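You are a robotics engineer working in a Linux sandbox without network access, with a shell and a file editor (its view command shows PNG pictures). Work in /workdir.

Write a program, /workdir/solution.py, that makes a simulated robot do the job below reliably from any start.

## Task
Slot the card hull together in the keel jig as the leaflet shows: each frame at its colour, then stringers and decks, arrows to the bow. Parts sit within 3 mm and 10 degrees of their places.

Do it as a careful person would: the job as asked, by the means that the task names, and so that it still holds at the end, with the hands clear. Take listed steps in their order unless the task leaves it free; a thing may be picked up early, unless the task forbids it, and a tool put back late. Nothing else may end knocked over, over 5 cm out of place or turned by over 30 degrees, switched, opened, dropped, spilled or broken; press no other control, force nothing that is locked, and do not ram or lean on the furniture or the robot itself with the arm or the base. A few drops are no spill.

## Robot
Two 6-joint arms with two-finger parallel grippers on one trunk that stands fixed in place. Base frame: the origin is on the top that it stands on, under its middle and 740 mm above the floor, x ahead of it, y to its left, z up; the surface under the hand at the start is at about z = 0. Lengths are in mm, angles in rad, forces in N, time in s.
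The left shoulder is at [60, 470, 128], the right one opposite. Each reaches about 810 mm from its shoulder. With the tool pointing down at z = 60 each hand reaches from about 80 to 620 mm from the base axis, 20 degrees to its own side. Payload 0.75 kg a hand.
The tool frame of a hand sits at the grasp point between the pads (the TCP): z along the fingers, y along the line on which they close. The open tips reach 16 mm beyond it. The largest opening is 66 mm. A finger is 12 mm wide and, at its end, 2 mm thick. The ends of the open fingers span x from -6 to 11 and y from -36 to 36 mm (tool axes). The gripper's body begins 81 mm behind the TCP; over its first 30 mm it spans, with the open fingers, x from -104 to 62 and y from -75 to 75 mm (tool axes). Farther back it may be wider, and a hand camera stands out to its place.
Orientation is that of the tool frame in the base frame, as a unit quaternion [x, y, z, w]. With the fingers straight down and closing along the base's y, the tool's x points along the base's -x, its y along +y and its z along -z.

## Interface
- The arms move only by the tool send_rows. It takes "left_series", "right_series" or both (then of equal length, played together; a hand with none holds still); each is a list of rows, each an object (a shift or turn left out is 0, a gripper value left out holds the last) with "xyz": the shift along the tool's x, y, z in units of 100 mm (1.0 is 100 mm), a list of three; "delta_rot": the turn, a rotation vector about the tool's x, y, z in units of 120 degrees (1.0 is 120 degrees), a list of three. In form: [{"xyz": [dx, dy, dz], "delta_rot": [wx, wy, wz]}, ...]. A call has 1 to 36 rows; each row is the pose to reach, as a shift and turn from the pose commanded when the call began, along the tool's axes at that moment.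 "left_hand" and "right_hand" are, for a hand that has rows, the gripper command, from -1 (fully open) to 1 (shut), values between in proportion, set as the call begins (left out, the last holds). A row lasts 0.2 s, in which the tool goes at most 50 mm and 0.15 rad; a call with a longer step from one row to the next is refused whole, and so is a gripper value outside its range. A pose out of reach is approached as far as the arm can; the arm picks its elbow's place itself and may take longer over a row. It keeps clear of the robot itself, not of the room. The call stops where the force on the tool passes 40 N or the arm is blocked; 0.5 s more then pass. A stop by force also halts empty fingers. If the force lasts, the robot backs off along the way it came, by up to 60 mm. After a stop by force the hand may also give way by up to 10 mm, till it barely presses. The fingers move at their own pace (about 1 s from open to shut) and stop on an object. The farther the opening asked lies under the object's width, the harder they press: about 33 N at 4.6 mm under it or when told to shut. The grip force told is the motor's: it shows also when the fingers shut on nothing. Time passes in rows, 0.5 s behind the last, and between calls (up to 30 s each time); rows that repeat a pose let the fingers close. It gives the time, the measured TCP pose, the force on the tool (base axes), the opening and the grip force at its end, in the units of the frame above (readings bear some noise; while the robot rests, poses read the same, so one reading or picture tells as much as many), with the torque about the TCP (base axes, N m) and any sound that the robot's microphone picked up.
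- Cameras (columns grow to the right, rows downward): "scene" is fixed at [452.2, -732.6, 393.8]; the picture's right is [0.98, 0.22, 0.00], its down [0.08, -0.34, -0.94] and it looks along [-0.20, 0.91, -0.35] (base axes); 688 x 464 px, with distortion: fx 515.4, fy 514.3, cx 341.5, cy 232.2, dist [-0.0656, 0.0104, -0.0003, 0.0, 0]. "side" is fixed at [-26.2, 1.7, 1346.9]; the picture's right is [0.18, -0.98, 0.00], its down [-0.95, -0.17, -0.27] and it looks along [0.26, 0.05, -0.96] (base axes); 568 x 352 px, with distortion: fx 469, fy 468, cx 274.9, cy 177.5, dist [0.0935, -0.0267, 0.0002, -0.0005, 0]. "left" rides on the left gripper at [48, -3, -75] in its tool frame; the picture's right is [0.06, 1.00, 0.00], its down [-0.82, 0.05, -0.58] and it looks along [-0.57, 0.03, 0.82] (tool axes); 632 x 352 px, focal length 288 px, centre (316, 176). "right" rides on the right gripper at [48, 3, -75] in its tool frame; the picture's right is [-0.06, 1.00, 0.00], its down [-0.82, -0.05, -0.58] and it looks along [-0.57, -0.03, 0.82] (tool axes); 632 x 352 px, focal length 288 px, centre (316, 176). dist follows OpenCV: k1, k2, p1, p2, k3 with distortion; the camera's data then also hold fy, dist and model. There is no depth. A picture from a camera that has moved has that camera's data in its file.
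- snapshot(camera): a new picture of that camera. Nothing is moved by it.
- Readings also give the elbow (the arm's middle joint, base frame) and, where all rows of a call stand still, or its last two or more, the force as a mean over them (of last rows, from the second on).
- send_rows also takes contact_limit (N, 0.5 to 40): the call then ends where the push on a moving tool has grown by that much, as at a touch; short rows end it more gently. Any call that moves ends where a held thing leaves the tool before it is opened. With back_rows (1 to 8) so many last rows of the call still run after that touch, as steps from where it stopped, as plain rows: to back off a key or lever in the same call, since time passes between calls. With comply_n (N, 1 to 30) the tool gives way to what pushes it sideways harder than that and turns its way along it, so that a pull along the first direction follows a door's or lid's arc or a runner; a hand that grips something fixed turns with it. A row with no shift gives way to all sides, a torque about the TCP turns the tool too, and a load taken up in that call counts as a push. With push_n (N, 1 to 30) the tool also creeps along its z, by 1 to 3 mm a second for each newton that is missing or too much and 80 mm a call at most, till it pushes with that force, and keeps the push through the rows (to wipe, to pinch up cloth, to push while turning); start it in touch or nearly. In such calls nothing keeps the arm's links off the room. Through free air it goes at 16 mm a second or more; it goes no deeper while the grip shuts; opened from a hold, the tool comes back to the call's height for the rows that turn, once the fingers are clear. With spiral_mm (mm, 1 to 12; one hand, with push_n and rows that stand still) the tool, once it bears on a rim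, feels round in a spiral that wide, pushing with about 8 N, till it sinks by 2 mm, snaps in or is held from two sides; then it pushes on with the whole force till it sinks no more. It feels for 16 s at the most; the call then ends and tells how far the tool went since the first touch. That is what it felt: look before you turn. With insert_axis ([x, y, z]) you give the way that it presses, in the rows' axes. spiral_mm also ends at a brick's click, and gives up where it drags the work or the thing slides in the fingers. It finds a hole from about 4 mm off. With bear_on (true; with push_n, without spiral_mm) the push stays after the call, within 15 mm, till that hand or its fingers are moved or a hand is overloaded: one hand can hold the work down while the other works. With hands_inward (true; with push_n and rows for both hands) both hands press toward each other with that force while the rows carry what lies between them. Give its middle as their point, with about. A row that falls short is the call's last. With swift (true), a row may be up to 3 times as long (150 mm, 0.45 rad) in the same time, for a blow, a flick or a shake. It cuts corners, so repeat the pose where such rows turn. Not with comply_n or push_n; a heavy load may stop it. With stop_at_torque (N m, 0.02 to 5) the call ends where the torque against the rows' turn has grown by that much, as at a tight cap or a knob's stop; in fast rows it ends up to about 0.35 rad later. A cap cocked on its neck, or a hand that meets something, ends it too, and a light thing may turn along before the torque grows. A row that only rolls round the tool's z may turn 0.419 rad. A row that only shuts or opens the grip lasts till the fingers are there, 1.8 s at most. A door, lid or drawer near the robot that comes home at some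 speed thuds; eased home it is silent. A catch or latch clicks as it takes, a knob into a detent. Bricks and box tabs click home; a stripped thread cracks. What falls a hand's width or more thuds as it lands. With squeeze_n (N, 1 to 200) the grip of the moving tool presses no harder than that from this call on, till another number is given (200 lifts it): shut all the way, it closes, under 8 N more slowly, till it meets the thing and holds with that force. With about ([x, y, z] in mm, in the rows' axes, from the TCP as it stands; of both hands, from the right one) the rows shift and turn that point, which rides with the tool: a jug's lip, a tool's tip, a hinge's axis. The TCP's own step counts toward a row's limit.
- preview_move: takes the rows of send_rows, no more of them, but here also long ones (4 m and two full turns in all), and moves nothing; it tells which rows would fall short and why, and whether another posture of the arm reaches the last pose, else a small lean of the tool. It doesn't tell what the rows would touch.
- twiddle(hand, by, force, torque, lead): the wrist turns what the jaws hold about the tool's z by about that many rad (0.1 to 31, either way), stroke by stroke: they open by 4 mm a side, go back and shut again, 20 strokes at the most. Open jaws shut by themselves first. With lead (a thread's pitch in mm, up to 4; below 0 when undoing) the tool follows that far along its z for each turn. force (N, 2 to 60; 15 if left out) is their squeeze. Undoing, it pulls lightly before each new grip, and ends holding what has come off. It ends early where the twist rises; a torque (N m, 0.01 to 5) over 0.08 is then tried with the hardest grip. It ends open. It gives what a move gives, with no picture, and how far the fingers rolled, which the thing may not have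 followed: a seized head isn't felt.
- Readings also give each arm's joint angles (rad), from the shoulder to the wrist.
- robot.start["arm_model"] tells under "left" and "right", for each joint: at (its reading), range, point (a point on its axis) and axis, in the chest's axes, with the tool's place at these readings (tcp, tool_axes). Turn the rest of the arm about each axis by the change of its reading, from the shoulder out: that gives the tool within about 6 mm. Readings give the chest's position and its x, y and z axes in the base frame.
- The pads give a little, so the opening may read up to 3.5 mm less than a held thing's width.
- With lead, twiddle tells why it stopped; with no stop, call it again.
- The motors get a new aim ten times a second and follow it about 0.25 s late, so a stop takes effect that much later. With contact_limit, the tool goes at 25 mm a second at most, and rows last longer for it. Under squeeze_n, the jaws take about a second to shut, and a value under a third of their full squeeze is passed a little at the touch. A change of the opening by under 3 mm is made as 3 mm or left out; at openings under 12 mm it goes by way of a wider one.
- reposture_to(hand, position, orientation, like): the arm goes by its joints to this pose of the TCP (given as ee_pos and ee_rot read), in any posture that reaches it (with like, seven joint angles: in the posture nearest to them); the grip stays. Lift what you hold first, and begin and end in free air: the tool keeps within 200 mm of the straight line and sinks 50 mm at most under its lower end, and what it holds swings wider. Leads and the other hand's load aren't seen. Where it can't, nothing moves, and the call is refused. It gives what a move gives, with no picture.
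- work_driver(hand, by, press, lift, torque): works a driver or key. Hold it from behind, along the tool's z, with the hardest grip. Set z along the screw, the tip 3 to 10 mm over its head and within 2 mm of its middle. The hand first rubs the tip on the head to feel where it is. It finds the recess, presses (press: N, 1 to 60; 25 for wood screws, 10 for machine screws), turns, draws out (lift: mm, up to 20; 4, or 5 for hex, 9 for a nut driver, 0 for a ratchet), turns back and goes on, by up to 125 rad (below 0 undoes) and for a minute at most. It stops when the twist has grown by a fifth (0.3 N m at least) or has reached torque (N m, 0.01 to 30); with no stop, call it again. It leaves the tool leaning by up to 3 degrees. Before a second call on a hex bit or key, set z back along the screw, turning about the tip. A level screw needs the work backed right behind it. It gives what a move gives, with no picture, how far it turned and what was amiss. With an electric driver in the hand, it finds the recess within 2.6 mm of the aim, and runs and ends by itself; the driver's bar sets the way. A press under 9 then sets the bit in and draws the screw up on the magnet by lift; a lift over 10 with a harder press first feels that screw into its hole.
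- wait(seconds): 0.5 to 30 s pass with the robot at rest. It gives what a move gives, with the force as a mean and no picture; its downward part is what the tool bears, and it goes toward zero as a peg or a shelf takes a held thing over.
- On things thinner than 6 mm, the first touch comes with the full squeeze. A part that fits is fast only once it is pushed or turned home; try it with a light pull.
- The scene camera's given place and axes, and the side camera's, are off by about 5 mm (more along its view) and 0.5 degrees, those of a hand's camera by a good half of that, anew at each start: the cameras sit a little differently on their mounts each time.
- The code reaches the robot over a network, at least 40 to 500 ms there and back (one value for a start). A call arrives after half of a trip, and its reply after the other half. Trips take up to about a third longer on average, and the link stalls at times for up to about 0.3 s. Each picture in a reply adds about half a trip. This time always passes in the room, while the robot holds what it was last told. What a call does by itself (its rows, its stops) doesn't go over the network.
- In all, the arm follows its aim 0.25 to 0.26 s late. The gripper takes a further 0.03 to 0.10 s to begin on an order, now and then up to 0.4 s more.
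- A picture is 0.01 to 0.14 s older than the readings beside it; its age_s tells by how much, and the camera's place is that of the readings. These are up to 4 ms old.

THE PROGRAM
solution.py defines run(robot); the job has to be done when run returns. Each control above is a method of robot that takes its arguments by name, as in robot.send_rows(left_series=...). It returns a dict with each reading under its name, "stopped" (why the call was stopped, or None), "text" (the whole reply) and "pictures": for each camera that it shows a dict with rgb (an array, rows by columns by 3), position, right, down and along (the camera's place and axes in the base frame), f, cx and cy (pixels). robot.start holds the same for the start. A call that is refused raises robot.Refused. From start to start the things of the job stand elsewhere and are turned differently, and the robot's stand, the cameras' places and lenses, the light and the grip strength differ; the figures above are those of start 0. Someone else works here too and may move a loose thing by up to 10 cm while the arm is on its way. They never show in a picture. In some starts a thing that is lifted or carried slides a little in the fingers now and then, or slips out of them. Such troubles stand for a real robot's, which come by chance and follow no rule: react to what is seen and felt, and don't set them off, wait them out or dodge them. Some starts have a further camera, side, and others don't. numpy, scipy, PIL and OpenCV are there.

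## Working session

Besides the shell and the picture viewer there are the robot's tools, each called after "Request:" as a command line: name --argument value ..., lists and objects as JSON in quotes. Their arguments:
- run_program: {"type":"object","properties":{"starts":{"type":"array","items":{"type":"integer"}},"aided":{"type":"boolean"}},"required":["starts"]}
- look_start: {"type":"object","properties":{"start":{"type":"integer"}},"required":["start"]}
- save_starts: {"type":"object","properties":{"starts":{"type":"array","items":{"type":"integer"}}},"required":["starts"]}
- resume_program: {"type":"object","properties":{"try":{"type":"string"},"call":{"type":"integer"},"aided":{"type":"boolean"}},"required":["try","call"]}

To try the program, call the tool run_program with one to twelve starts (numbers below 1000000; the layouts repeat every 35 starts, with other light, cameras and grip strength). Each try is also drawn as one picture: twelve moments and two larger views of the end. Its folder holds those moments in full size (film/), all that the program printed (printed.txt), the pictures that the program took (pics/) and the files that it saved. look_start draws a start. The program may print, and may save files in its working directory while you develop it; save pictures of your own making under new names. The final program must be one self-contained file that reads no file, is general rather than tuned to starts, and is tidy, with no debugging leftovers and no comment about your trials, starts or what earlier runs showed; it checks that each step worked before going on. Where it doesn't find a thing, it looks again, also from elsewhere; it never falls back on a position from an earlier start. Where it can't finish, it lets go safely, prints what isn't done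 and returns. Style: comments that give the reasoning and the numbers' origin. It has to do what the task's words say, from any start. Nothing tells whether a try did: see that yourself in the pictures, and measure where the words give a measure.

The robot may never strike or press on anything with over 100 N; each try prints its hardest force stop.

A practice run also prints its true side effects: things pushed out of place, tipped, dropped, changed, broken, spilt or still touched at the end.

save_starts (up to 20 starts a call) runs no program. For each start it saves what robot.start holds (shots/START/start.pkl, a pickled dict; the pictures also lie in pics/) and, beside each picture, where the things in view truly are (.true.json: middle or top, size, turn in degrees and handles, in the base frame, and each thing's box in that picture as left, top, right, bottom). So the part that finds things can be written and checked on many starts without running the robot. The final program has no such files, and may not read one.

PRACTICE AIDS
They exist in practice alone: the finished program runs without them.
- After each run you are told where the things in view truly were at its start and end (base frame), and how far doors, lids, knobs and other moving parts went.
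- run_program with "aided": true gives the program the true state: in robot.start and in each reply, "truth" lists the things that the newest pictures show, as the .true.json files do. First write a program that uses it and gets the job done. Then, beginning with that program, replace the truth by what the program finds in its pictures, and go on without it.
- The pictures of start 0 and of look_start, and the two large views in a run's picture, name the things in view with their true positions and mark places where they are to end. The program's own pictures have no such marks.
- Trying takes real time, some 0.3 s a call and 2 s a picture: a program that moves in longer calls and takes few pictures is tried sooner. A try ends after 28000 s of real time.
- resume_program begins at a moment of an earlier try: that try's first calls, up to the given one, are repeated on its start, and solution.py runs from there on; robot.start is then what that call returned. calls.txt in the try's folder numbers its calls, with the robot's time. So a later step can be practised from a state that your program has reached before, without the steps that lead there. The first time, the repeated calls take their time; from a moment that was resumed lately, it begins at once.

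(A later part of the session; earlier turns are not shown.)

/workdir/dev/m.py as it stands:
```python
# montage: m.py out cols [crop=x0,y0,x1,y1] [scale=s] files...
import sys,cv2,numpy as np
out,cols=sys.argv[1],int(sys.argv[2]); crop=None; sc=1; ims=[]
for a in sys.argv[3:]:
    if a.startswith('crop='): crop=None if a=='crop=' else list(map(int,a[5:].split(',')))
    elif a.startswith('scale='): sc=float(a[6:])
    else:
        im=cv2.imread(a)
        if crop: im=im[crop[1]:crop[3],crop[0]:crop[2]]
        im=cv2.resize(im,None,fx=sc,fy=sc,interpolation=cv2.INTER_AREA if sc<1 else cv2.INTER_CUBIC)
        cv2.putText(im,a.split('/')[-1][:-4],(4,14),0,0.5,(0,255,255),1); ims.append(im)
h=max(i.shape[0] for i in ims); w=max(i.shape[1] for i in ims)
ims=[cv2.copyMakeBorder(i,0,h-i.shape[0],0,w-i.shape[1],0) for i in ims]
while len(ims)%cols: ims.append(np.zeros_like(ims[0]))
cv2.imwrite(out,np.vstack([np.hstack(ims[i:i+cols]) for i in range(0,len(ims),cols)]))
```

```bash
cd /workdir; cp dev/hull_019.py solution.py; grep -v "see \|spot\|arrow" runs/026_start40/log.txt | cut -c1-190 | sed -n '/FIT_IN.*stern/,$p' | head -100
```

```text
FIT_IN [c599] stern deck
LOCATE [c599] stern deck
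INSPECT [c599] stern deck
   889.0 c600 l 11 to [-114.6  323.6  151.1] miss [ 0.7  0.6 -0.5  0.   0.2  0.1] open 66.0 grip 0.0 F [13. -4.  4.]
      ->  at [-185.5  257.     0.1] 97.9
   896.0 c602 r 10 to [   4.7 -240.7  137.4] miss [-1.3  0.8  0.6 -0.2 -0.3 -0.2] open 66.0 grip 0.0 F [12.  9. -0.]
PICK [c602] left stern deck  grasp [ 0.  10.   8.5] z [-0.0, 0.34, -0.94]
   902.7 c603 l 27 to [-187.   256.7  123.7] miss [ 0.6 -0.9 -0.9  0.1 -0.   0.1] open 66.0 grip 0.0 F [  8. -10.   3.]
   905.4 c605 l  8 to [-187.4  256.4   47.7] miss [ 0.5 -1.   0.2 -0.  -0.1  0.1] open 42.0 grip 0.1 F [3. 1. 9.]
   907.5 c607 l  5 to [-187.4  256.1   22.7] miss [ 1.1 -0.5  0.3  0.1 -0.3 -0. ] open 42.0 grip 0.1 F [ 1. -1.  8.]
   909.7 c609 l  6 to [-186.2  255.5   23.5] miss [ 0.1  0.5 -0.6  0.   0.   0.1] open 23.3 grip 12.6 F [ 4. -3. -0.]
   911.8 c610 l  6 to [-190.2  244.    45.9] miss [-0.2 -0.3 -0.2 -0.  -0.1  0.3] open 23.3 grip 12.7 F [-7. 10.  2.]
   914.0 c611 l  8 to [-190.4  243.7  133.8] miss [ 0.4  0.6 -0.3  0.1  0.   0.1] open 23.3 grip 12.8 F [  0.  -1. -11.]
      ->  at [-189.1  244.2  111.3] 98.7
TROUBLE the stern deck has swung too far in the fingers
RECOVER [c612] stern deck
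FIT_IN [c612] stern deck
TROUBLE the stern deck has swung too far in the fingers
RECOVER [c612] stern deck
PUT_BACK [c612] stern deck
   918.9 c613 r 19 to [-209.8   93.7  115.9] miss [ 0.4 -1.7 -0.7 -0.5 -0.2 -0.1] open 66.0 grip 0.0 F [ -2. -23.  -2.]
   920.0 c614 l  2 to [-190.3  244.2  132.9] miss [ 0.5 -0.1  0.  -0.3  0.1 -0.1] open 23.3 grip 12.8 F [ 9. -7.  4.]
SET_DOWN [c614] left stern deck  grasp [-190.4  247.6   16.3] z [0.0, -0.0, 1.0]
   922.5 c615 l  9 to [-190.3  244.2   46.4] miss [-0.7 -0.2 -0.1 -0.1 -0.1 -0.1] open 23.3 grip 12.6 F [ 1. -2.  7.]
      ->  at [-190.7  243.7   23.3] 97.9
   924.3 c618 l  2 to [-190.3  244.2   43.3] miss [-0.1 -0.3  0.  -0.1  0.1 -0.1] open 23.3 grip 13.1 F [-0. -1.  7.]
   926.4 c619 l  7 to [-190.3  244.2   21.8] miss [ 0.6 -0.4  1.2  0.  -0.1  0.1] open 23.3 grip 13.3 F [ 4. -0. 10.]
LET_GO [c619] left stern deck
   928.2 c620 l  6 to [-189.7  243.8   23. ] miss [-0.1 -0.1 -0.1  0.1  0.   0.1] open 36.3 grip 0.1 F [ 0.  2. -1.]
   929.7 c621 l  3 to [-189.9  243.7   37.9] miss [-0.  -0.6 -0.1  0.2  0.5 -0.2] open 36.3 grip 0.1 F [ -2.  -1. -12.]
   932.0 c622 l  8 to [-189.9  243.1  133.7] miss [ 0.9  0.7 -0.8  0.3 -0.1  0.1] open 36.3 grip 0.1 F [  1.  -0. -11.]
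FIT_IN [c624] stern deck
LOCATE [c624] stern deck
INSPECT [c624] stern deck
   938.2 c625 r 23 to [ -68.8 -366.6  215.7] miss [-1.5  0.8 -0.7  0.2  0.2 -0.1] open 66.0 grip 0.1 F [ 0.  1. -8.]
   940.7 c626 l  8 to [-260.9  178.   151.3] miss [ 1.   0.6  0.7 -0.3  0.2  0.1] open 66.0 grip 0.0 F [ 2. 11. -6.]
      ->  at [-189.9  244.7    0.2] 98.4
PICK [c627] left stern deck  grasp [ 0.  10.   8.5] z [0.0, 0.0, -1.0]
   950.7 c628 l 24 to [-182.5  203.   125.8] miss [-0.4 -0.  -1.5  0.1  0.1  0.3] open 66.0 grip 0.0 F [-6. 10. -5.]
   953.7 c630 l  9 to [-199.   240.    49.4] miss [-0.2 -0.5  1.3 -0.  -0.1 -0. ] open 42.0 grip 0.0 F [-1. -1.  9.]
   955.7 c632 l  5 to [-199.1  240.3   24.3] miss [-0.1 -0.2 -0.  -0.1  0.1  0.1] open 42.0 grip 0.1 F [ 2. -1. 10.]
   958.0 c634 l  6 to [-198.6  241.9   24.4] miss [-0.  -1.  -0.1 -0.1  0.  -0. ] open 17.3 grip 12.8 F [  4. -10.  -0.]
   959.8 c635 l  5 to [-198.6  240.9   47.3] miss [ 0.3 -0.3  0.4 -0.1  0.1  0.1] open 17.3 grip 12.6 F [  1.   1. -11.]
   962.5 c636 l 10 to [-168.8  176.6  135.8] miss [-0.1  0.9  0.2 -0.1  0.1 -0.1] open 17.3 grip 12.4 F [-6. 11. -6.]
      ->  at [-160.7  181.5  111.5] 98.4
   967.4 c638 l 19 to [ -1.4 -18.6 134.2] miss [-0.8  0.6 -0.5 -0.  -0.3  0.3] open 17.3 grip 12.5 F [-14.  20.  -7.]
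   970.1 c639 r 10 to [   4.7 -191.1  175. ] miss [ 0.4 -1.   0.1  0.1  0.2 -0.1] open 66.0 grip 0.0 F [-10. -10.  -3.]
SET_DOWN [c639] left stern deck  grasp [  3.3 -28.7  37.8] z [0.0, 0.0, 1.0]
   972.4 c640 l  7 to [ -1.4 -18.6  69.2] miss [ 0.3 -0.4  0.1  0.1  0.3 -0.1] open 17.3 grip 12.3 F [ 2. -5.  6.]
      ->  at [  0.7 -30.   44.9] -0.1
   975.0 c643 l  2 to [ -1.3 -18.6  66. ] miss [-0.5 -0.7 -0.5  0.1  0.1  0.1] open 17.3 grip 12.6 F [ 13. -23.  -1.]
   977.9 c644 l  7 to [ -1.3 -18.6  44.5] miss [-0.1 -0.2  1.3 -0.2  0.   0.1] open 17.3 grip 12.9 F [ 3. -6.  8.]
LET_GO [c644] left stern deck
   979.8 c645 l  6 to [ -1.5 -18.8  45.9] miss [ 0.1  0.6 -0.8  0.3  0.  -0.1] open 30.2 grip 0.0 F [ 0.  0. -2.]
   981.3 c646 l  3 to [ -1.4 -18.2  60.1] miss [-0.  -0.1 -0.2  0.1  0.3  0. ] open 30.2 grip 0.1 F [ -2.   2. -10.]
   983.4 c647 l  7 to [ -1.4 -18.3 135.8] miss [-0.2 -0.2 -0.3  0.2  0.1  0. ] open 30.2 grip 0.0 F [ 0.  2. -9.]
FIT_IN [c649] stern deck
LOCATE [c649] stern deck
INSPECT [c649] stern deck
   987.1 c650 r 10 to [ -68.8 -366.6  215.7] miss [ 0.7  2.2 -0.8  0.2  0.1  0.2] open 66.0 grip 0.1 F [10.  9.  4.]
   988.4 c651 l  3 to [ 42.7 -31.6 160.2] miss [-0.7  0.   0.6  0.   0.2 -0.1] open 66.0 grip 0.0 F [-15.  22.  -9.]
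      ->  at [  1.7 -28.3  22. ] 0.1
PICK [c652] left stern deck  grasp [ 0.  10.   8.5] z [0.0, -0.17, -0.98]
   995.5 c653 l 18 to [  1.8 -18.9 126.1] miss [ 0.4 -0.2  0.3  0.  -0.1 -0.1] open 66.0 grip 0.1 F [ 14. -20.   2.]
   998.2 c655 l  6 to [  1.6 -18.8  71.7] miss [-0.2  0.5  0.6 -0.2  0.1  0.1] open 42.0 grip 0.0 F [ 4. -4.  7.]
  1000.4 c657 l  5 to [  1.5 -19.   46.3] miss [ 0.2  0.1  0.1 -0.2  0.2  0.3] open 42.0 grip 0.0 F [ 4. -4.  8.]
  1002.0 c659 l  2 to [  1.5 -18.9  46.4] miss [-0.4  0.3 -0.2  0.1 -0.   0.1] open 42.0 grip 0.0 F [-9. 14. -0.]
  1003.9 c660 l  6 to [  1.1 -18.7  46.1] miss [ 0.2 -0.5  0.1  0.  -0.2  0. ] open 23.2 grip 12.8 F [  7. -10.   0.]
  1005.8 c661 l  5 to [  1.3 -19.1  69.2] miss [ 0.7  1.6  0.2  0.2 -0.3  0.2] open 23.2 grip 12.8 F [ -1.   2. -10.]
  1007.7 c662 l  6 to [  2.  -17.5 136.1] miss [ 0.5  0.8 -0.5  0.3 -0.2 -0.2] open 23.2 grip 12.2 F [ -0.   2. -11.]
      ->  at [  3.2 -26.4 111. ] 0.2
  1010.5 c664 l  9 to [-118.1 -142.9  134.3] miss [-0.   0.4  0.5  0.  -0.2 -0. ] open 23.2 grip 13.0 F [-9. 28. -8.]
  1013.4 c665 r 10 to [-113.4 -309.9  181.4] miss [ 1.4 -0.4  0.6 -0.4 -0.3 -0.1] open 66.0 grip 0.1 F [0. 0. 8.]
      ->  off [ 0.8  0.7 44.3  0.2 -0.3  0.2]
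SET_IN [c667] left stern deck
  1016.8 c668 l  7 to [-118.3 -142.8  103.6] miss [-0.2 -0.5 -1.  -0.1  0.1  0. ] open 23.2 grip 13.0 F [-3. 10.  1.]
      ->  off [ 0.8  0.8 11.9 -0.1 -0.   0.1]
  1019.2 c671 l  4 to [-118.2 -142.8   91.6] miss [ 0.6 -0.9  6.6 -0.6 -0.2 -0. ] open 23.2 grip 12.9 F [  5. -13.  16.]
      ->  off [ 0.7  0.8  7.8  0.1 -0.1  0. ]
  1021.5 c674 l  2 to [-117.9 -143.4  103.2] miss [-0.7  0.3 -3.7  0.3  0.1 -0. ] open 23.2 grip 12.8 F [-4. 16. -5.]
      ->  off [-0.3  1.5  9.   0.4  0.4 -0. ]
  1024.2 c677 l  3 to [-118.4 -143.5  103.2] miss [ 0.8 -0.5  3.3 -0.3 -0.2 -0. ] open 23.2 grip 13.1 F [  6. -17.  -1.]
  1027.1 c678 l  5 to [-118.4 -143.5   91.2] miss [ 0.7 -0.3  7.  -0.7 -0.2  0.3] open 23.3 grip 12.8 F [ 2. -0. 12.]
      ->  off [0.9 0.9 7.9 0.1 0.1 0.2]
  1029.6 c681 l  2 to [-118.9 -144.   103.1] miss [-0.5  0.6 -2.2  0.4  0.  -0. ] open 23.3 grip 12.8 F [-4. 13. -5.]
      ->  off [-0.9  1.3 10.4  0.5 -0.2  0. ]
  1031.5 c684 l  2 to [-118.8 -143.9  103.1] miss [ 0.1 -2.  -1.4 -0.4  0.1 -0.1] open 23.3 grip 12.9 F [ 1. -9.  2.]
  1033.6 c685 l  4 to [-118.8 -143.9   91.1] miss [ 0.9 -0.2 -0.3 -0.2 -0.3  0. ] open 23.3 grip 12.7 F [  4. -10.   8.]
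  1034.7 c686 l  2 to [-118.8 -143.9   88.1] miss [ 1.1 -0.6  1.9 -0.4 -0.3  0.1] open 23.3 grip 12.9 F [  7. -19.  15.]
      ->  off [ 0.6  0.3 -0.1  0.1 -1.1  0.3]
LET_GO [c688] left stern deck keel
  1037.3 c689 l  6 to [-117.5 -143.2   89.8] miss [-0.6 -0.6 -1.9  0.1  0.2  0. ] open 36.3 grip 0.4 F [  4. -15.   3.]
  1039.0 c690 l  3 to [-118.1 -143.8  102.9] miss [ 0.2  0.1 -0.4 -0.   0.   0.3] open 36.3 grip 0.1 F [ -0.   3. -10.]
  1040.5 c691 l  4 to [-117.9 -143.8  136.1] miss [-0.2  0.1  0.2 -0.   0.  -0.2] open 36.3 grip 0.0 F [ -2.   4. -10.]
REVIEW [c693] 
  1044.9 c694 l 14 to [-212.2  132.9  152.2] miss [ 0.3  0.5  0.  -0.2  0.1 -0.1] open 66.0 grip 0.1 F [  1. -13.   1.]
  1047.9 c695 r 11 to [-210.6 -184.7  152.8] miss [ 0.5 -1.1 -0.4  0.   0.4  0.2] open 66.0 grip 0.1 F [  2. -13.  -4.]
      SEEK FAILED bow deck
      ->  off [ 0.4 -0.   0.  -0.2 -1.  -1. ]
      ->  off [ 0.   0.5 -0.3  1.1 -0.1  0.5]
```

```bash
cd /workdir; grep -v "see \|spot\|arrow" runs/026_start102/log.txt | cut -c1-190 | sed -n '/FIT_IN.*stern/,$p' | head -70
```

```text
FIT_IN [c540] stern deck
LOCATE [c540] stern deck
INSPECT [c540] stern deck
   950.4 c541 l 13 to [-238.9  299.8  135.9] miss [ 0.6 -0.8  0.1 -0.4  0.1 -0.1] open 66.0 grip 0.1 F [ 1. -1.  4.]
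      ->  at [-244.6  304.6    0.3] -86.2
   957.7 c543 r  8 to [  10.2 -159.3  132.9] miss [ 0.3  0.4  0.5 -0.4 -0.3 -0. ] open 66.0 grip 0.0 F [13. 10. -0.]
PICK [c543] left stern deck  grasp [ 0.  10.   8.5] z [-0.33, 0.09, -0.94]
   959.6 c544 l  4 to [-225.8  257.8  123.7] miss [-0.3  0.3  0.3 -0.1 -0.   0.1] open 66.0 grip 0.1 F [-3. 12. -2.]
   962.9 c546 l  9 to [-236.3  296.3   47.7] miss [-0.6  0.3 -0.6 -0.  -0.3 -0. ] open 42.0 grip 0.0 F [ 0. -2.  7.]
   965.2 c548 l  4 to [-236.4  296.6   22.7] miss [ 0.2 -0.3 -0.4  0.1 -0.  -0. ] open 42.0 grip 0.0 F [-1. -3.  7.]
   967.9 c550 l  6 to [-237.2  296.7   21.8] miss [ 0.4 -0.4  0.4 -0.1  0.2  0. ] open 17.3 grip 11.7 F [-1.  3. -0.]
   970.1 c551 l  6 to [-228.8  288.4   45.2] miss [-0.4 -1.8 -0.  -0.6 -0.   0. ] open 17.3 grip 11.7 F [-2. 12. -1.]
   972.8 c552 l  8 to [-219.2  252.6  133.8] miss [-1.3  0.4 -0.6  0.   0.4 -0.1] open 17.3 grip 12.5 F [ -0.  -1. -10.]
      ->  at [-229.8  262.   111.4] -100.9
TROUBLE the stern deck has swung too far in the fingers
RECOVER [c553] stern deck
FIT_IN [c553] stern deck
TROUBLE the stern deck has swung too far in the fingers
RECOVER [c553] stern deck
PUT_BACK [c553] stern deck
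RELEASE [c553] stern deck
   976.5 c554 r 10 to [ -73.5 -314.   216. ] miss [-0.3  1.1  0.4 -0.1 -0.   0.2] open 66.0 grip 0.1 F [ 1.  2. -8.]
   977.8 c555 l  2 to [-215.5  246.   133.9] miss [-0.1  0.5  0.1  0.1  0.1  0.1] open 17.3 grip 12.7 F [-3. 13. -5.]
   983.3 c556 l 22 to [-228.4  288.6   24.7] miss [ 0.1 -0.7  0.9  0.   0.   0.2] open 17.3 grip 12.0 F [ 1. -2.  8.]
   985.4 c557 l  6 to [-228.3  287.9   25.6] miss [-0.1  0.  -0.1 -0.1 -0.  -0.2] open 30.2 grip 0.1 F [-0.  4. -5.]
   988.3 c558 l 10 to [-215.9  246.4  133.7] miss [-1.7 -0.3 -0.4  0.1  0.2  0.1] open 30.2 grip 0.2 F [  0.   0. -11.]
FIT_IN [c558] stern deck
LOCATE [c558] stern deck
INSPECT [c558] stern deck
   989.8 c559 l  3 to [-231.7  291.5  136.1] miss [ 0.1 -1.5 -0.4  0.2  0.4  0.1] open 66.0 grip 0.1 F [  2. -15.  -2.]
      ->  at [-237.4  298.     0.1] -100.7
PICK [c560] left stern deck  grasp [ 0.  10.   8.5] z [-0.0, -0.17, -0.98]
   998.6 c561 l 16 to [-194.3  218.7  125. ] miss [ 0.4  0.5  0.2 -0.1  0.2 -0.3] open 66.0 grip 0.1 F [ 5. -9.  0.]
  1002.5 c563 l 11 to [-221.5  294.3   49.1] miss [-0.5  0.1  0.7 -0.1 -0.2  0.1] open 42.0 grip 0.1 F [  5. -12.  -1.]
  1005.0 c565 l  5 to [-221.8  294.4   24. ] miss [ 0.7 -0.8  0.7 -0.3 -0.   0.3] open 42.0 grip 0.0 F [-0. -2. 10.]
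  1007.6 c567 l  6 to [-221.3  293.7   24.4] miss [ 0.3 -0.2  0.2 -0.1 -0.1 -0. ] open 23.3 grip 11.7 F [-0.  4.  0.]
  1009.9 c568 l  6 to [-221.   281.6   47.6] miss [ 0.7 -0.4  0.2 -0.3  0.  -0.1] open 23.3 grip 11.5 F [-3. 11.  1.]
  1012.6 c569 l  9 to [-198.   215.1  135. ] miss [ 0.1  0.8  0.9  0.  -0.1 -0.1] open 23.3 grip 11.8 F [-4. 13. -6.]
      ->  at [-214.2  219.1  111.9] -100.6
  1020.8 c571 l 31 to [-16.9 -16.1 133.8] miss [-0.3  0.6  0.4 -0.1  0.4  0.4] open 23.3 grip 12.2 F [-11.  25.  -6.]
  1024.1 c572 r 11 to [  10.2 -206.5  139.6] miss [-0.1 -1.3  0.5 -0.1 -0.3 -0.2] open 66.0 grip 0.0 F [-12.  -5.  -3.]
SET_DOWN [c572] left stern deck  grasp [  0.  -12.8  37.8] z [0.0, 0.0, 1.0]
  1026.3 c573 l  7 to [-16.9 -16.1  68.8] miss [-0.7  0.4 -0.8 -0.3 -0.1  0.2] open 23.3 grip 11.7 F [ 2. -2.  6.]
      ->  at [ -1.8 -15.   42.6] 90.0
  1029.1 c576 l  2 to [-16.8 -16.1  65.6] miss [-0.2 -1.   0.6 -0.2  0.1 -0. ] open 23.3 grip 12.1 F [-7. 15.  1.]
  1031.6 c577 l  7 to [-16.8 -16.1  44.1] miss [ 0.2 -0.3  2.  -0.2 -0.1  0.2] open 23.3 grip 11.6 F [ 2. -6. 10.]
LET_GO [c577] left stern deck
  1033.7 c578 l  6 to [-16.6 -16.4  46.1] miss [-0.4  1.2 -1.4  0.5  0.1  0. ] open 36.2 grip 0.0 F [-5. 12. -5.]
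  1035.4 c579 l  3 to [-17.  -15.2  59.8] miss [-1.   0.1 -1.4  0.4  0.3  0.1] open 36.2 grip 0.1 F [ -1.   2. -10.]
  1037.7 c580 l  7 to [-18. -15. 135.] miss [-0.6 -0.  -1.2  0.2  0.3 -0.2] open 36.2 grip 0.0 F [-1.  2. -9.]
FIT_IN [c582] stern deck
LOCATE [c582] stern deck
INSPECT [c582] stern deck
  1043.8 c583 l 16 to [  4.2  86.5 175.5] miss [-0.2 -0.3 -0.8  0.3  0.1 -0.4] open 66.0 grip 0.1 F [ 14. -18.   6.]
      ->  at [ -0.7 -14.8  22.2] 90.5
  1048.4 c585 l  9 to [-181.8   60.5  187.2] miss [ 1.3  1.4  2.4 -0.2  0.4  0.2] open 66.0 grip 0.0 F [  3. -15.   3.]
PICK [c585] right stern deck  grasp [ 0.  10.   8.5] z [0.0, -0.17, -0.98]
  1053.4 c586 r 18 to [-10.1 -14.9 126.1] miss [ 0.1 -0.  -1.1  0.   0.5 -0. ] open 66.0 grip 0.1 F [-11. -24.  -6.]
  1056.3 c588 r  6 to [-10.4 -15.3  71.7] miss [-0.  -0.9 -0.6 -0.1  0.1  0.1] open 42.0 grip 0.1 F [2. 3. 6.]
  1059.0 c590 r  5 to [-10.2 -15.3  46.6] miss [-0.1 -0.3 -0.3 -0.1  0.2 -0. ] open 42.0 grip 0.0 F [2. 4. 6.]
  1061.7 c592 r  6 to [-10.  -15.6  46.4] miss [-0.1 -0.3 -0.7 -0.1  0.1  0. ] open 23.3 grip 12.2 F [-0. -0.  0.]
  1064.0 c593 r  5 to [-10.1 -16.   68.7] miss [-0.4  0.7 -2.3 -0.   0.2 -0. ] open 23.3 grip 11.8 F [-0.  0. -9.]
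  1066.1 c594 r  6 to [-10.5 -15.3 136.1] miss [ 0.3  0.3 -2.  -0.3  0.2 -0.1] open 23.3 grip 11.8 F [ 4. 10. -4.]
      ->  at [ -1.1 -15.  111. ] 90.3
  1071.5 c596 r 17 to [-117.6 -144.8  133.8] miss [-0.7  0.2 -2.8 -0.1  0.3  0. ] open 23.3 grip 11.8 F [ 7. 17.  1.]
  1073.4 c597 l  4 to [-112.9   23.3  181.3] miss [-0.6  1.4  0.9  0.  -0.1  0.1] open 66.0 grip 0.0 F [-7. 13. -5.]
      ->  off [-0.4 -0.  41.3 -0.1  0.5 -0.1]
SET_IN [c599] right stern deck
  1077.2 c600 r  6 to [-117.9 -144.9  103. ] miss [ 0.1  0.7 -0.5  0.1  0.1  0. ] open 23.3 grip 11.5 F [2. 2. 6.]
      ->  off [ 0.   0.8 12.6  0.1  0.1  0.2]
```

View /workdir/runs/026_start40/film.png

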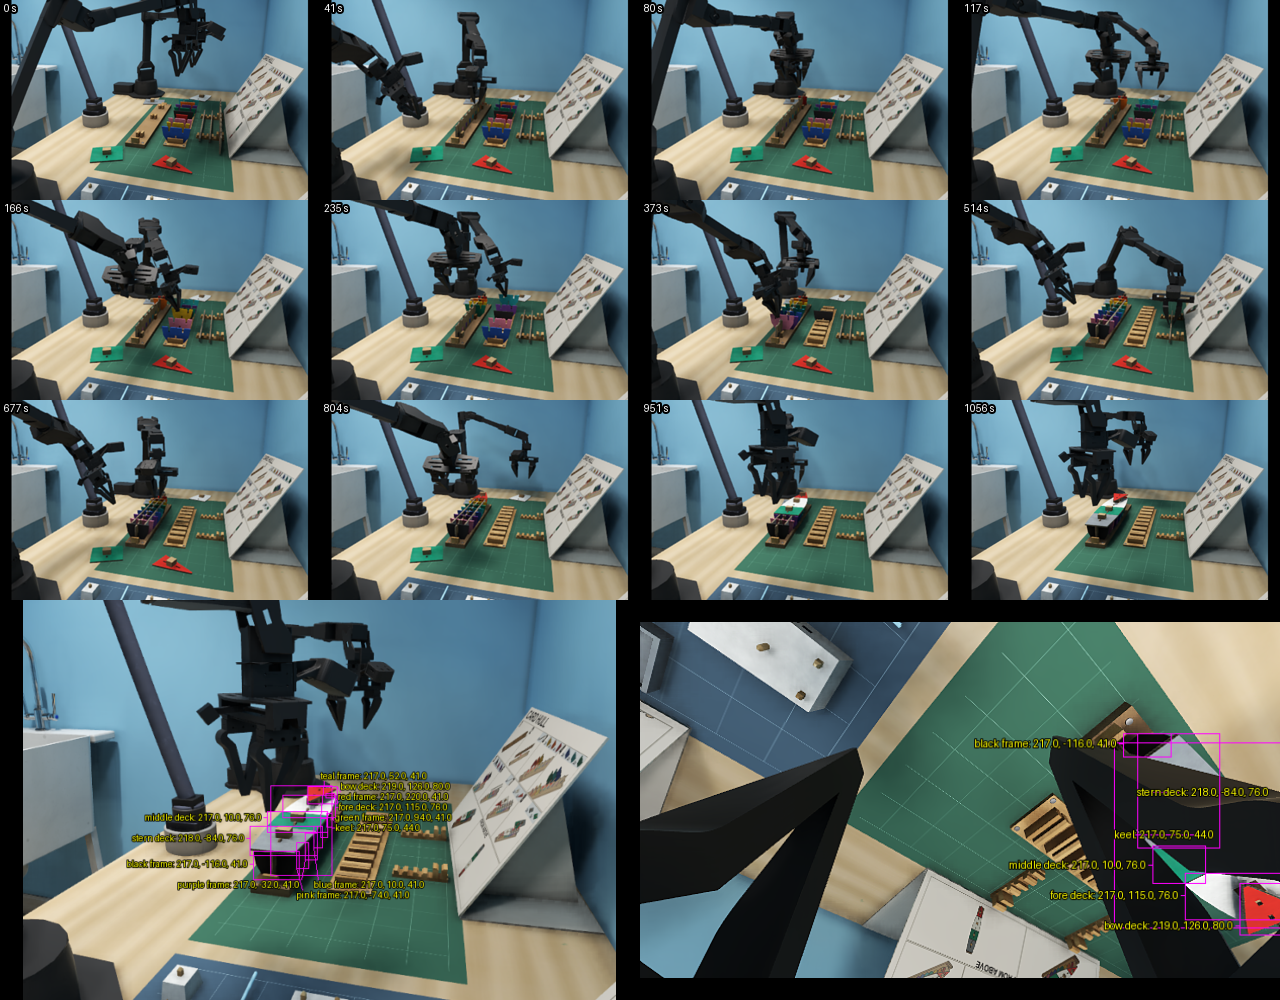

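```bash
cd /workdir; grep -n "c63[0-9]\|see 2[4-6]" runs/026_start40/log.txt | cut -c1-90 | sed -n '/c630/,/c639/p'; grep -c "does not show well" runs/0{13,15,16,17,18,19,20,26}*/printed.txt 2>/dev/null | grep -v ":0"; grep -h "does not show well" runs/0{13,15,16,17,18,19,20,26}*/printed.txt 2>/dev/null | sort | uniq -c
```

```text
987:   953.7 c630 l  9 to [-199.   240.    49.4] miss [-0.2 -0.5  1.3 -0.  -0.1 -0. ] open
988:      see 259l 0.77/113 0.1s (0.2 0.1) | stern 0.82/161 by [ 0.2  0.1 -0.1  0.1  0.2  
990:   955.7 c632 l  5 to [-199.1  240.3   24.3] miss [-0.1 -0.2 -0.  -0.1  0.1  0.1] open
991:      see 260l 0.76/87 0.1s (0.5 0.1)
992:   958.0 c634 l  6 to [-198.6  241.9   24.4] miss [-0.  -1.  -0.1 -0.1  0.  -0. ] open
993:   959.8 c635 l  5 to [-198.6  240.9   47.3] miss [ 0.3 -0.3  0.4 -0.1  0.1  0.1] open
994:   962.5 c636 l 10 to [-168.8  176.6  135.8] miss [-0.1  0.9  0.2 -0.1  0.1 -0.1] open
995:      see 261l 0.67/181 0.1s (1.9 0.3) | stern 0.77/171 by [-0.5 -0.1  0.1  0.1  0.1  
997:   967.4 c638 l 19 to [ -1.4 -18.6 134.2] miss [-0.8  0.6 -0.5 -0.  -0.3  0.3] open 17
998:   970.1 c639 r 10 to [   4.7 -191.1  175. ] miss [ 0.4 -1.   0.1  0.1  0.2 -0.1] open
runs/017_start22/printed.txt:4
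runs/026_start40/printed.txt:1
      1 The blue frame does not show well in the hull.
      1 The bow deck does not show well in the hull.
      3 The teal frame does not show well in the hull.
```

```bash
cd /workdir; cat src/b_models.py | sed -n 1,194p
```

```text
# ---------------------------------------------------------------- models

# Colours as the cameras give them on faces that look up; upright faces are about half as bright.
# 'none' stands for whatever hides things and has no colour to rely on.
PAINT = dict(none=(128, 128, 128), table=(235, 205, 150), mat=(65, 113, 80), wood=(190, 152, 90),
             block=(200, 165, 100), card=(175, 150, 92), flute=(148, 137, 100), grey=(180, 188, 154),
             steel=(220, 220, 190), red=(220, 52, 38), orange=(222, 102, 26), yellow=(235, 180, 28),
             green=(26, 120, 75), teal=(50, 170, 150), blue=(57, 117, 205), purple=(110, 65, 125),
             pink=(238, 130, 130), black=(46, 45, 37), white=(225, 235, 208), lawn=(44, 170, 112),
             slate=(155, 163, 146), ink=(30, 30, 30))

# The kit's dimensions, here and in the functions below, are measured from close pictures of it,
# to about 0.2 mm. All card is 4 thick and all slots are 4.6 wide, most with a mouth 2.5 wider a side.
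# Frames in the leaflet's order, bow to stern: half-widths at the top, 20 up, and at the foot.
FRAMES = dict(red=(21, 17.2, 10), orange=(32, 26, 17), yellow=(39, 32.5, 20), green=(44, 37.4, 23),
              teal=(46, 40, 25), blue=(46, 40.6, 26.7), purple=(45, 39.9, 27), pink=(42, 37.2, 25),
              black=(38, 33.3, 22))
UNSLOTTED = ('red', 'orange', 'black')  # the stringers end between orange and black
STATIONS = {colour: 145 - 42 * i for i, colour in enumerate(FRAMES)}  # slots along the keel
TABS = (166, 124, 82, -2, -44, -86, -128, -170)
# Decks in the leaflet's order: colour, half-widths along it, its two slots, its place along the keel.
DECKS = dict(bow=('red', [(31.5, -52), (21, -11), (2, 52)], (10, -32), 156),
             fore=('white', [(46, -62), (44.3, -21), (39.2, 21), (32.3, 62)], (42, -42), 40),
             middle=('lawn', [(45, -41), (46, 0), (46, 41)], (21, -21), -65),
             stern=('slate', [(36.1, -51), (38, -32), (42, 10), (45, 51)], (31, -11), -159))
JIG_X = -118
KEEL_SEAT = shift(JIG_X, 5, 14)
KEEL_REST = shift(138, 5, 6)
STRINGER_RESTS = (shift(74, 0, 6), shift(106, 0, 6))
RACK_SLOTS = [shift(0, y, 6) for y in range(-160, 161, 40)]


class Shape:
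    """Flat faces with a paint each, and the edges at which they meet."""

    def __init__(self):
        self.faces, self.paints, self.normals, self.lifts, self.edges = [], [], [], [], []

    def face(self, points, paint, normal, lift=0.0):
        self.faces.append(np.asarray(points, float))
        self.paints.append(paint)
        self.normals.append(normal)
        self.lifts.append(lift)  # a print is drawn this far over what it is printed on
        return len(self.faces) - 1

    def prism(self, outline, axis, low, high, paint, rim=None):
        outline = np.array(outline, float)
        ahead = np.roll(outline, -1, 0)
        sense = np.sign(np.sum(outline[:, 0] * ahead[:, 1] - outline[:, 1] * ahead[:, 0]))
        a, b = np.insert(outline, axis, low, 1), np.insert(outline, axis, high, 1)
        foot, top = self.face(a, paint, -np.eye(3)[axis]), self.face(b, paint, np.eye(3)[axis])
        for i, d in enumerate(ahead - outline):
            j = (i + 1) % len(outline)
            normal = np.insert(sense * np.array([d[1], -d[0]]) / norm(d), axis, 0)
            side = self.face([a[i], a[j], b[j], b[i]], rim or paint, normal)
            self.edges += [(a[i], a[j], foot, side), (b[i], b[j], top, side), (a[j], b[j], side, top + 1 + j)]
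        return self

    def box(self, x, y, z, paint):
        return self.prism(rectangle(x, y), 2, *z, paint)

    def mark(self, outline, axis, at, paint, facing=1, lift=0.3):
        points = np.insert(np.array(outline, float), axis, at, 1)
        face = self.face(points, paint, facing * np.eye(3)[axis], lift)
        self.edges += [(points[i - 1], points[i], face, face) for i in range(len(points))]
        return self

    def screen(self, points):
        """A convex body that only hides what lies behind it."""
        points = np.array(points, float)
        hull = ConvexHull(points)
        for corners, plane in zip(hull.simplices, hull.equations):
            self.face(points[corners], 'none', plane[:3])
        return self

    def done(self):
        self.corners = np.vstack(self.faces)
        self.cuts = np.cumsum([0] + [len(face) for face in self.faces])
        self.normals, self.lifts = np.array(self.normals, float), np.array(self.lifts)
        self.colours = np.array([PAINT[paint] for paint in self.paints], float)
        self.starts, self.ends = (np.array([e[k] for e in self.edges]).reshape(-1, 3) for k in (0, 1))
        self.between = np.array([e[2:] for e in self.edges], int).reshape(-1, 2)
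        return self


def rectangle(x, y):
    return [(x[0], y[0]), (x[1], y[0]), (x[1], y[1]), (x[0], y[1])]


def mirrored(half):
    return half + [(-across, along) for across, along in half[::-1]]


def notch(middle, top, depth):
    """A slot with its mouth, as part of an outline that runs towards lower numbers."""
    return [(middle + x, top - z) for x, z in mirrored([(4.8, 0), (2.3, 4), (2.3, depth)])]


def bench_shape():
    shape = Shape()

    def cheeks(axis, middle, span, foot, top):
        for side in (-1, 1):
            outline = [(2.3, foot), (11.5, foot), (11.5, top), (5.3, top), (2.3, top - 3.5)]
            shape.prism([(middle + side * x, z) for x, z in outline], axis, *span, 'block')

    def screw(x, y, z):
        corners = np.arange(6) * np.pi / 3
        shape.mark(np.c_[x + 3.8 * np.cos(corners), y + 3.8 * np.sin(corners)], 2, z + 0.5, 'steel')

    shape.face(np.insert(rectangle((-900, 900), (-900, 900)), 2, 0, 1), 'table', UP, -0.3)
    shape.mark(rectangle((-180, 170), (-360, 360)), 2, 0, 'mat', lift=0)
    shape.screen([(x, y, z) for x, z in ((160, 0), (310, 260), (310, 0)) for y in (-200, 200)])  # leaflet
    # The jig: a board with three pairs of cheeks, a stop at each end and the arrow to the bow.
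    shape.box((JIG_X - 32, JIG_X + 32), (-218, 202), (0, 14), 'wood')
    for y in (-165, 3, 129):
        cheeks(1, JIG_X, (y - 10, y + 10), 14, 31)
    for stop in ([(-215.7, 14), (-205.6, 14), (-205.6, 28), (-209.6, 32), (-215.7, 32)],
                 [(179.7, 14), (191.7, 14), (191.7, 24), (186.6, 24)]):
        shape.prism(stop, 0, JIG_X - 12, JIG_X + 12, 'block')
    shape.mark([(JIG_X - 28, 176), (JIG_X - 14, 176), (JIG_X - 21, 191)], 2, 14, 'red', lift=0.1)
    # The rack of the frames, and the two rests of the stringers and the keel.
    shape.box((-35, 35), (-186, 186), (0, 6), 'wood')
    for slot in RACK_SLOTS:
        cheeks(0, slot[1, 3], (-25, 25), 6, 22)
    for side in (-1, 1):
        for x, y, z in ((JIG_X + 22 * side, -206, 14), (JIG_X + 22 * side, 190, 14),
                        (29 * side, -180, 6), (29 * side, 180, 6)):
            screw(x, y, z)
        span = (95 * side - 11, 95 * side + 11)
        shape.box((60, 152), span, (0, 6), 'wood')
        for x, top in ((74, 13), (106, 13), (138, 24)):
            cheeks(1, x, span, 6, top)
    return shape.done()


# Each part has its origin in the middle of its lower edge or face, and the bench's axes when seated.

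def keel_shape():
    shape, outline = Shape(), [(-210, 0), (174, 0), (210, 52)]
    for colour, y in STATIONS.items():
        if y + 21 in TABS:
            outline += [(y + 21 + d, z) for d, z in mirrored([(6, 52), (6, 55.5), (3.5, 60)])]
        outline += notch(y, 52, 26)
        for side in (-1, 1):
            shape.mark(rectangle((y - 8, y + 8), (8.5, 24.5)), 0, 2 * side, colour, side)
    return shape.prism(outline + [(-210, 52)], 0, -2, 2, 'card', 'flute').done()


def frame_shape(colour):
    top, waist, foot = FRAMES[colour]
    half = [(2.3, 24), (2.3, 4), (4.8, 0), (foot, 0), (waist, 20), (top, 50)]
    if colour not in UNSLOTTED:
        half += notch(22, 50, 16)
    return Shape().prism(mirrored(half), 1, -2, 2, colour).done()


def stringer_shape():
    return Shape().prism(mirrored([(139.5, 0), (142.5, 3), (142.5, 16)]), 0, -2, 2, 'grey', 'flute').done()


def deck_shape(name):
    paint, side, slots, _ = DECKS[name]
    shape = Shape().prism(mirrored(side), 2, 0, 4, paint, 'flute')
    for y in slots:
        shape.mark(rectangle((-2.3, 2.3), (y - 6.3, y + 6.3)), 2, 4, 'none')
    if name != 'bow':  # the bow deck's own point is its arrow
        shape.mark([(-3.7, slots[0] + 8.3), (3.7, slots[0] + 8.3), (0, slots[0] + 16)], 2, 4, 'ink')
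    knob = np.mean(slots)
    return shape.box((-12, 12), (knob - 9, knob + 9), (4, 19), 'block').done()


# The middle of the fingertips in the tool frame, and three straight edges of a finger that its own
# camera sees in outline (y counts from the pad). Both are measured from the hand cameras' pictures.
TIP = np.array([3.3, 0.0, 15.8])
FINGER_EDGES = (((17.4, 21.5, -29), (9.2, 4.5, 11)), ((6, 0, 15.84), (0, 0, 15.84)),
                ((-2.2, 0.2, 14), (-19, 4.9, -33)))


def finger_shape(side):
    """A finger, grown by 1 mm so that no edge is sought right at its rim."""
    wedge = [(x, y, 17) for x in (-2.5, 9.2) for y in (-0.8, 3.2)]
    knee = [(21.2, 5, -43), (21.2, 28.5, -43), (-24.5, 5, -44), (-24.5, 28.5, -44)]
    root = [(x, y, z) for x, z in ((24, -43), (32, -52), (32, -66), (-32, -66), (-25, -44)) for y in (5, 42)]
    flip = (1, side, 1)
    return Shape().screen(np.multiply(wedge + knee, flip)).screen(np.multiply(root, flip)).done()


def gripper_shape():
    """The gripper's body and wrist, as the other cameras see them."""
    return Shape().screen(list(itertools.product((-104, 62), (-75, 75), (-81, -130)))).screen(
        list(itertools.product((-40, 40), (-40, 40), (-130, -240)))).done()
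```

```bash
cd /workdir; python3 dev/m.py v/a.png 2 scale=.5 runs/026_start40/ov/258_left.jpg runs/026_start40/ov/260_left.jpg runs/026_start40/ov/261_left.jpg runs/026_start40/ov/262_right.jpg; cat dev/t9.py; cat dev/t19.py
```

```text
# planning only: best elbow per part in the layouts
from hull import *; import pickle,time,sys; from truths import truth
np.set_printoptions(suppress=True,linewidth=220,precision=1)
class R: start=pickle.load(open('../shots/0/start.pkl','rb'))
seen=set()
for s in map(int,sys.argv[1:]):
    T=truth(s); bx,by=T['black frame']['centre'][:2]
    J=Job(R); w=J.world; w.stand=shift(bx,by); print('start',s,'bench',bx,by)
    cols='blue yellow pink red black green purple orange teal'.split()
    J.keel.put(KEEL_REST,SNUG)
    for c,f in zip(FRAMES,J.frames): f.put(RACK_SLOTS[cols.index(c)],SNUG)
    for f,r in zip(J.stringers,STRINGER_RESTS): f.put(r,SNUG)
    for d in J.decks: t=T[d.name]; d.put(shift(t['centre'][0]-bx,t['centre'][1]-by)@turn(z=t['yaw']+90),SNUG)
    for p in J.parts:
        if (bx,by) in seen and p not in J.decks: p.put(KEEL_SEAT@p.seat,SNUG); continue
        out=[]; t0=time.time(); bad=0
        for k in range(4):
            try: h,g,p.shelf=J.choose(p)
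            except Trouble: out.append('NONE'); bad=1; break
            goal=J.bound_for(p); tools=list(J.stations(h,(p.place,goal),g)); el=min(h.joints(t)[2] for t in tools); e=ease(h,tools)
            out.append(f'{h.name[0]} ease {ease(h,tools):.2f} y {carry(g,TIP)[1]:.0f} across {np.abs(g[:3,1]).argmax()} lean {np.degrees(np.arccos(-g[2,2])):.0f} elbow {el:.2f}'+('' if p.shelf is None else f' -> {p.shelf[1,3]:.0f}'))
            bad|="string" in p.name or el<0.85 or e<0.3 or p.shelf is not None
            p.put(goal,SNUG)
            if p.shelf is None: break
        if bad: print(f'   {p.name:14}',' | '.join(out),f'{time.time()-t0:.1f}s',flush=True)
    seen.add((bx,by))
# way out and route for each deck in each layout
from hull import *; import pickle,time,sys; from truths import truth
np.set_printoptions(suppress=True,linewidth=220,precision=1)
class R: start=pickle.load(open('../shots/0/start.pkl','rb'))
for s in map(int,sys.argv[1:]):
    T=truth(s); bx,by=T['black frame']['centre'][:2]
    J=Job(R); w=J.world; w.stand=shift(bx,by); J.keel.put(KEEL_SEAT,SNUG); J.decks[0].holder=J.keel; J.decks[0].put(J.decks[0].seat,SNUG)
    for p in J.decks:
        t=T[p.name]; p.holder=None; p.put(shift(t['centre'][0]-bx,t['centre'][1]-by)@turn(z=t['yaw']+90),SNUG)
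        t0=time.time(); a=p.way_out(); t1=time.time()-t0; near=min(norm((p.place[:3,3]-h.foot)[:2]) for h in J.hands)<230
        if near or norm(a[:3,3]):
            h,g,p.shelf=J.choose(p); tool=raised(a@p.place@g,23); tool=aloft(h,tool,J.ceiling()-23)
            h.q=h.joints(tool); p.holder=h; p.put(inv(g),SNUG)
            goal=J.carried(h,J.bound_for(p),g); path=route(h,goal,[])
            tools=between(h.tool,goal); m=min(off_foot(h,carry(t@inv(g),p.shape.corners)) for t in tools)
            print(s,p.name,a[:2,3],f'{t1:.2f}s',h.name,'ease',round(ease(h,[tool]),2),'route',path and len(path),'straight',len(tools),f'gap {m:.0f}',flush=True)
        p.holder=J.keel; p.put(p.seat,SNUG)
```

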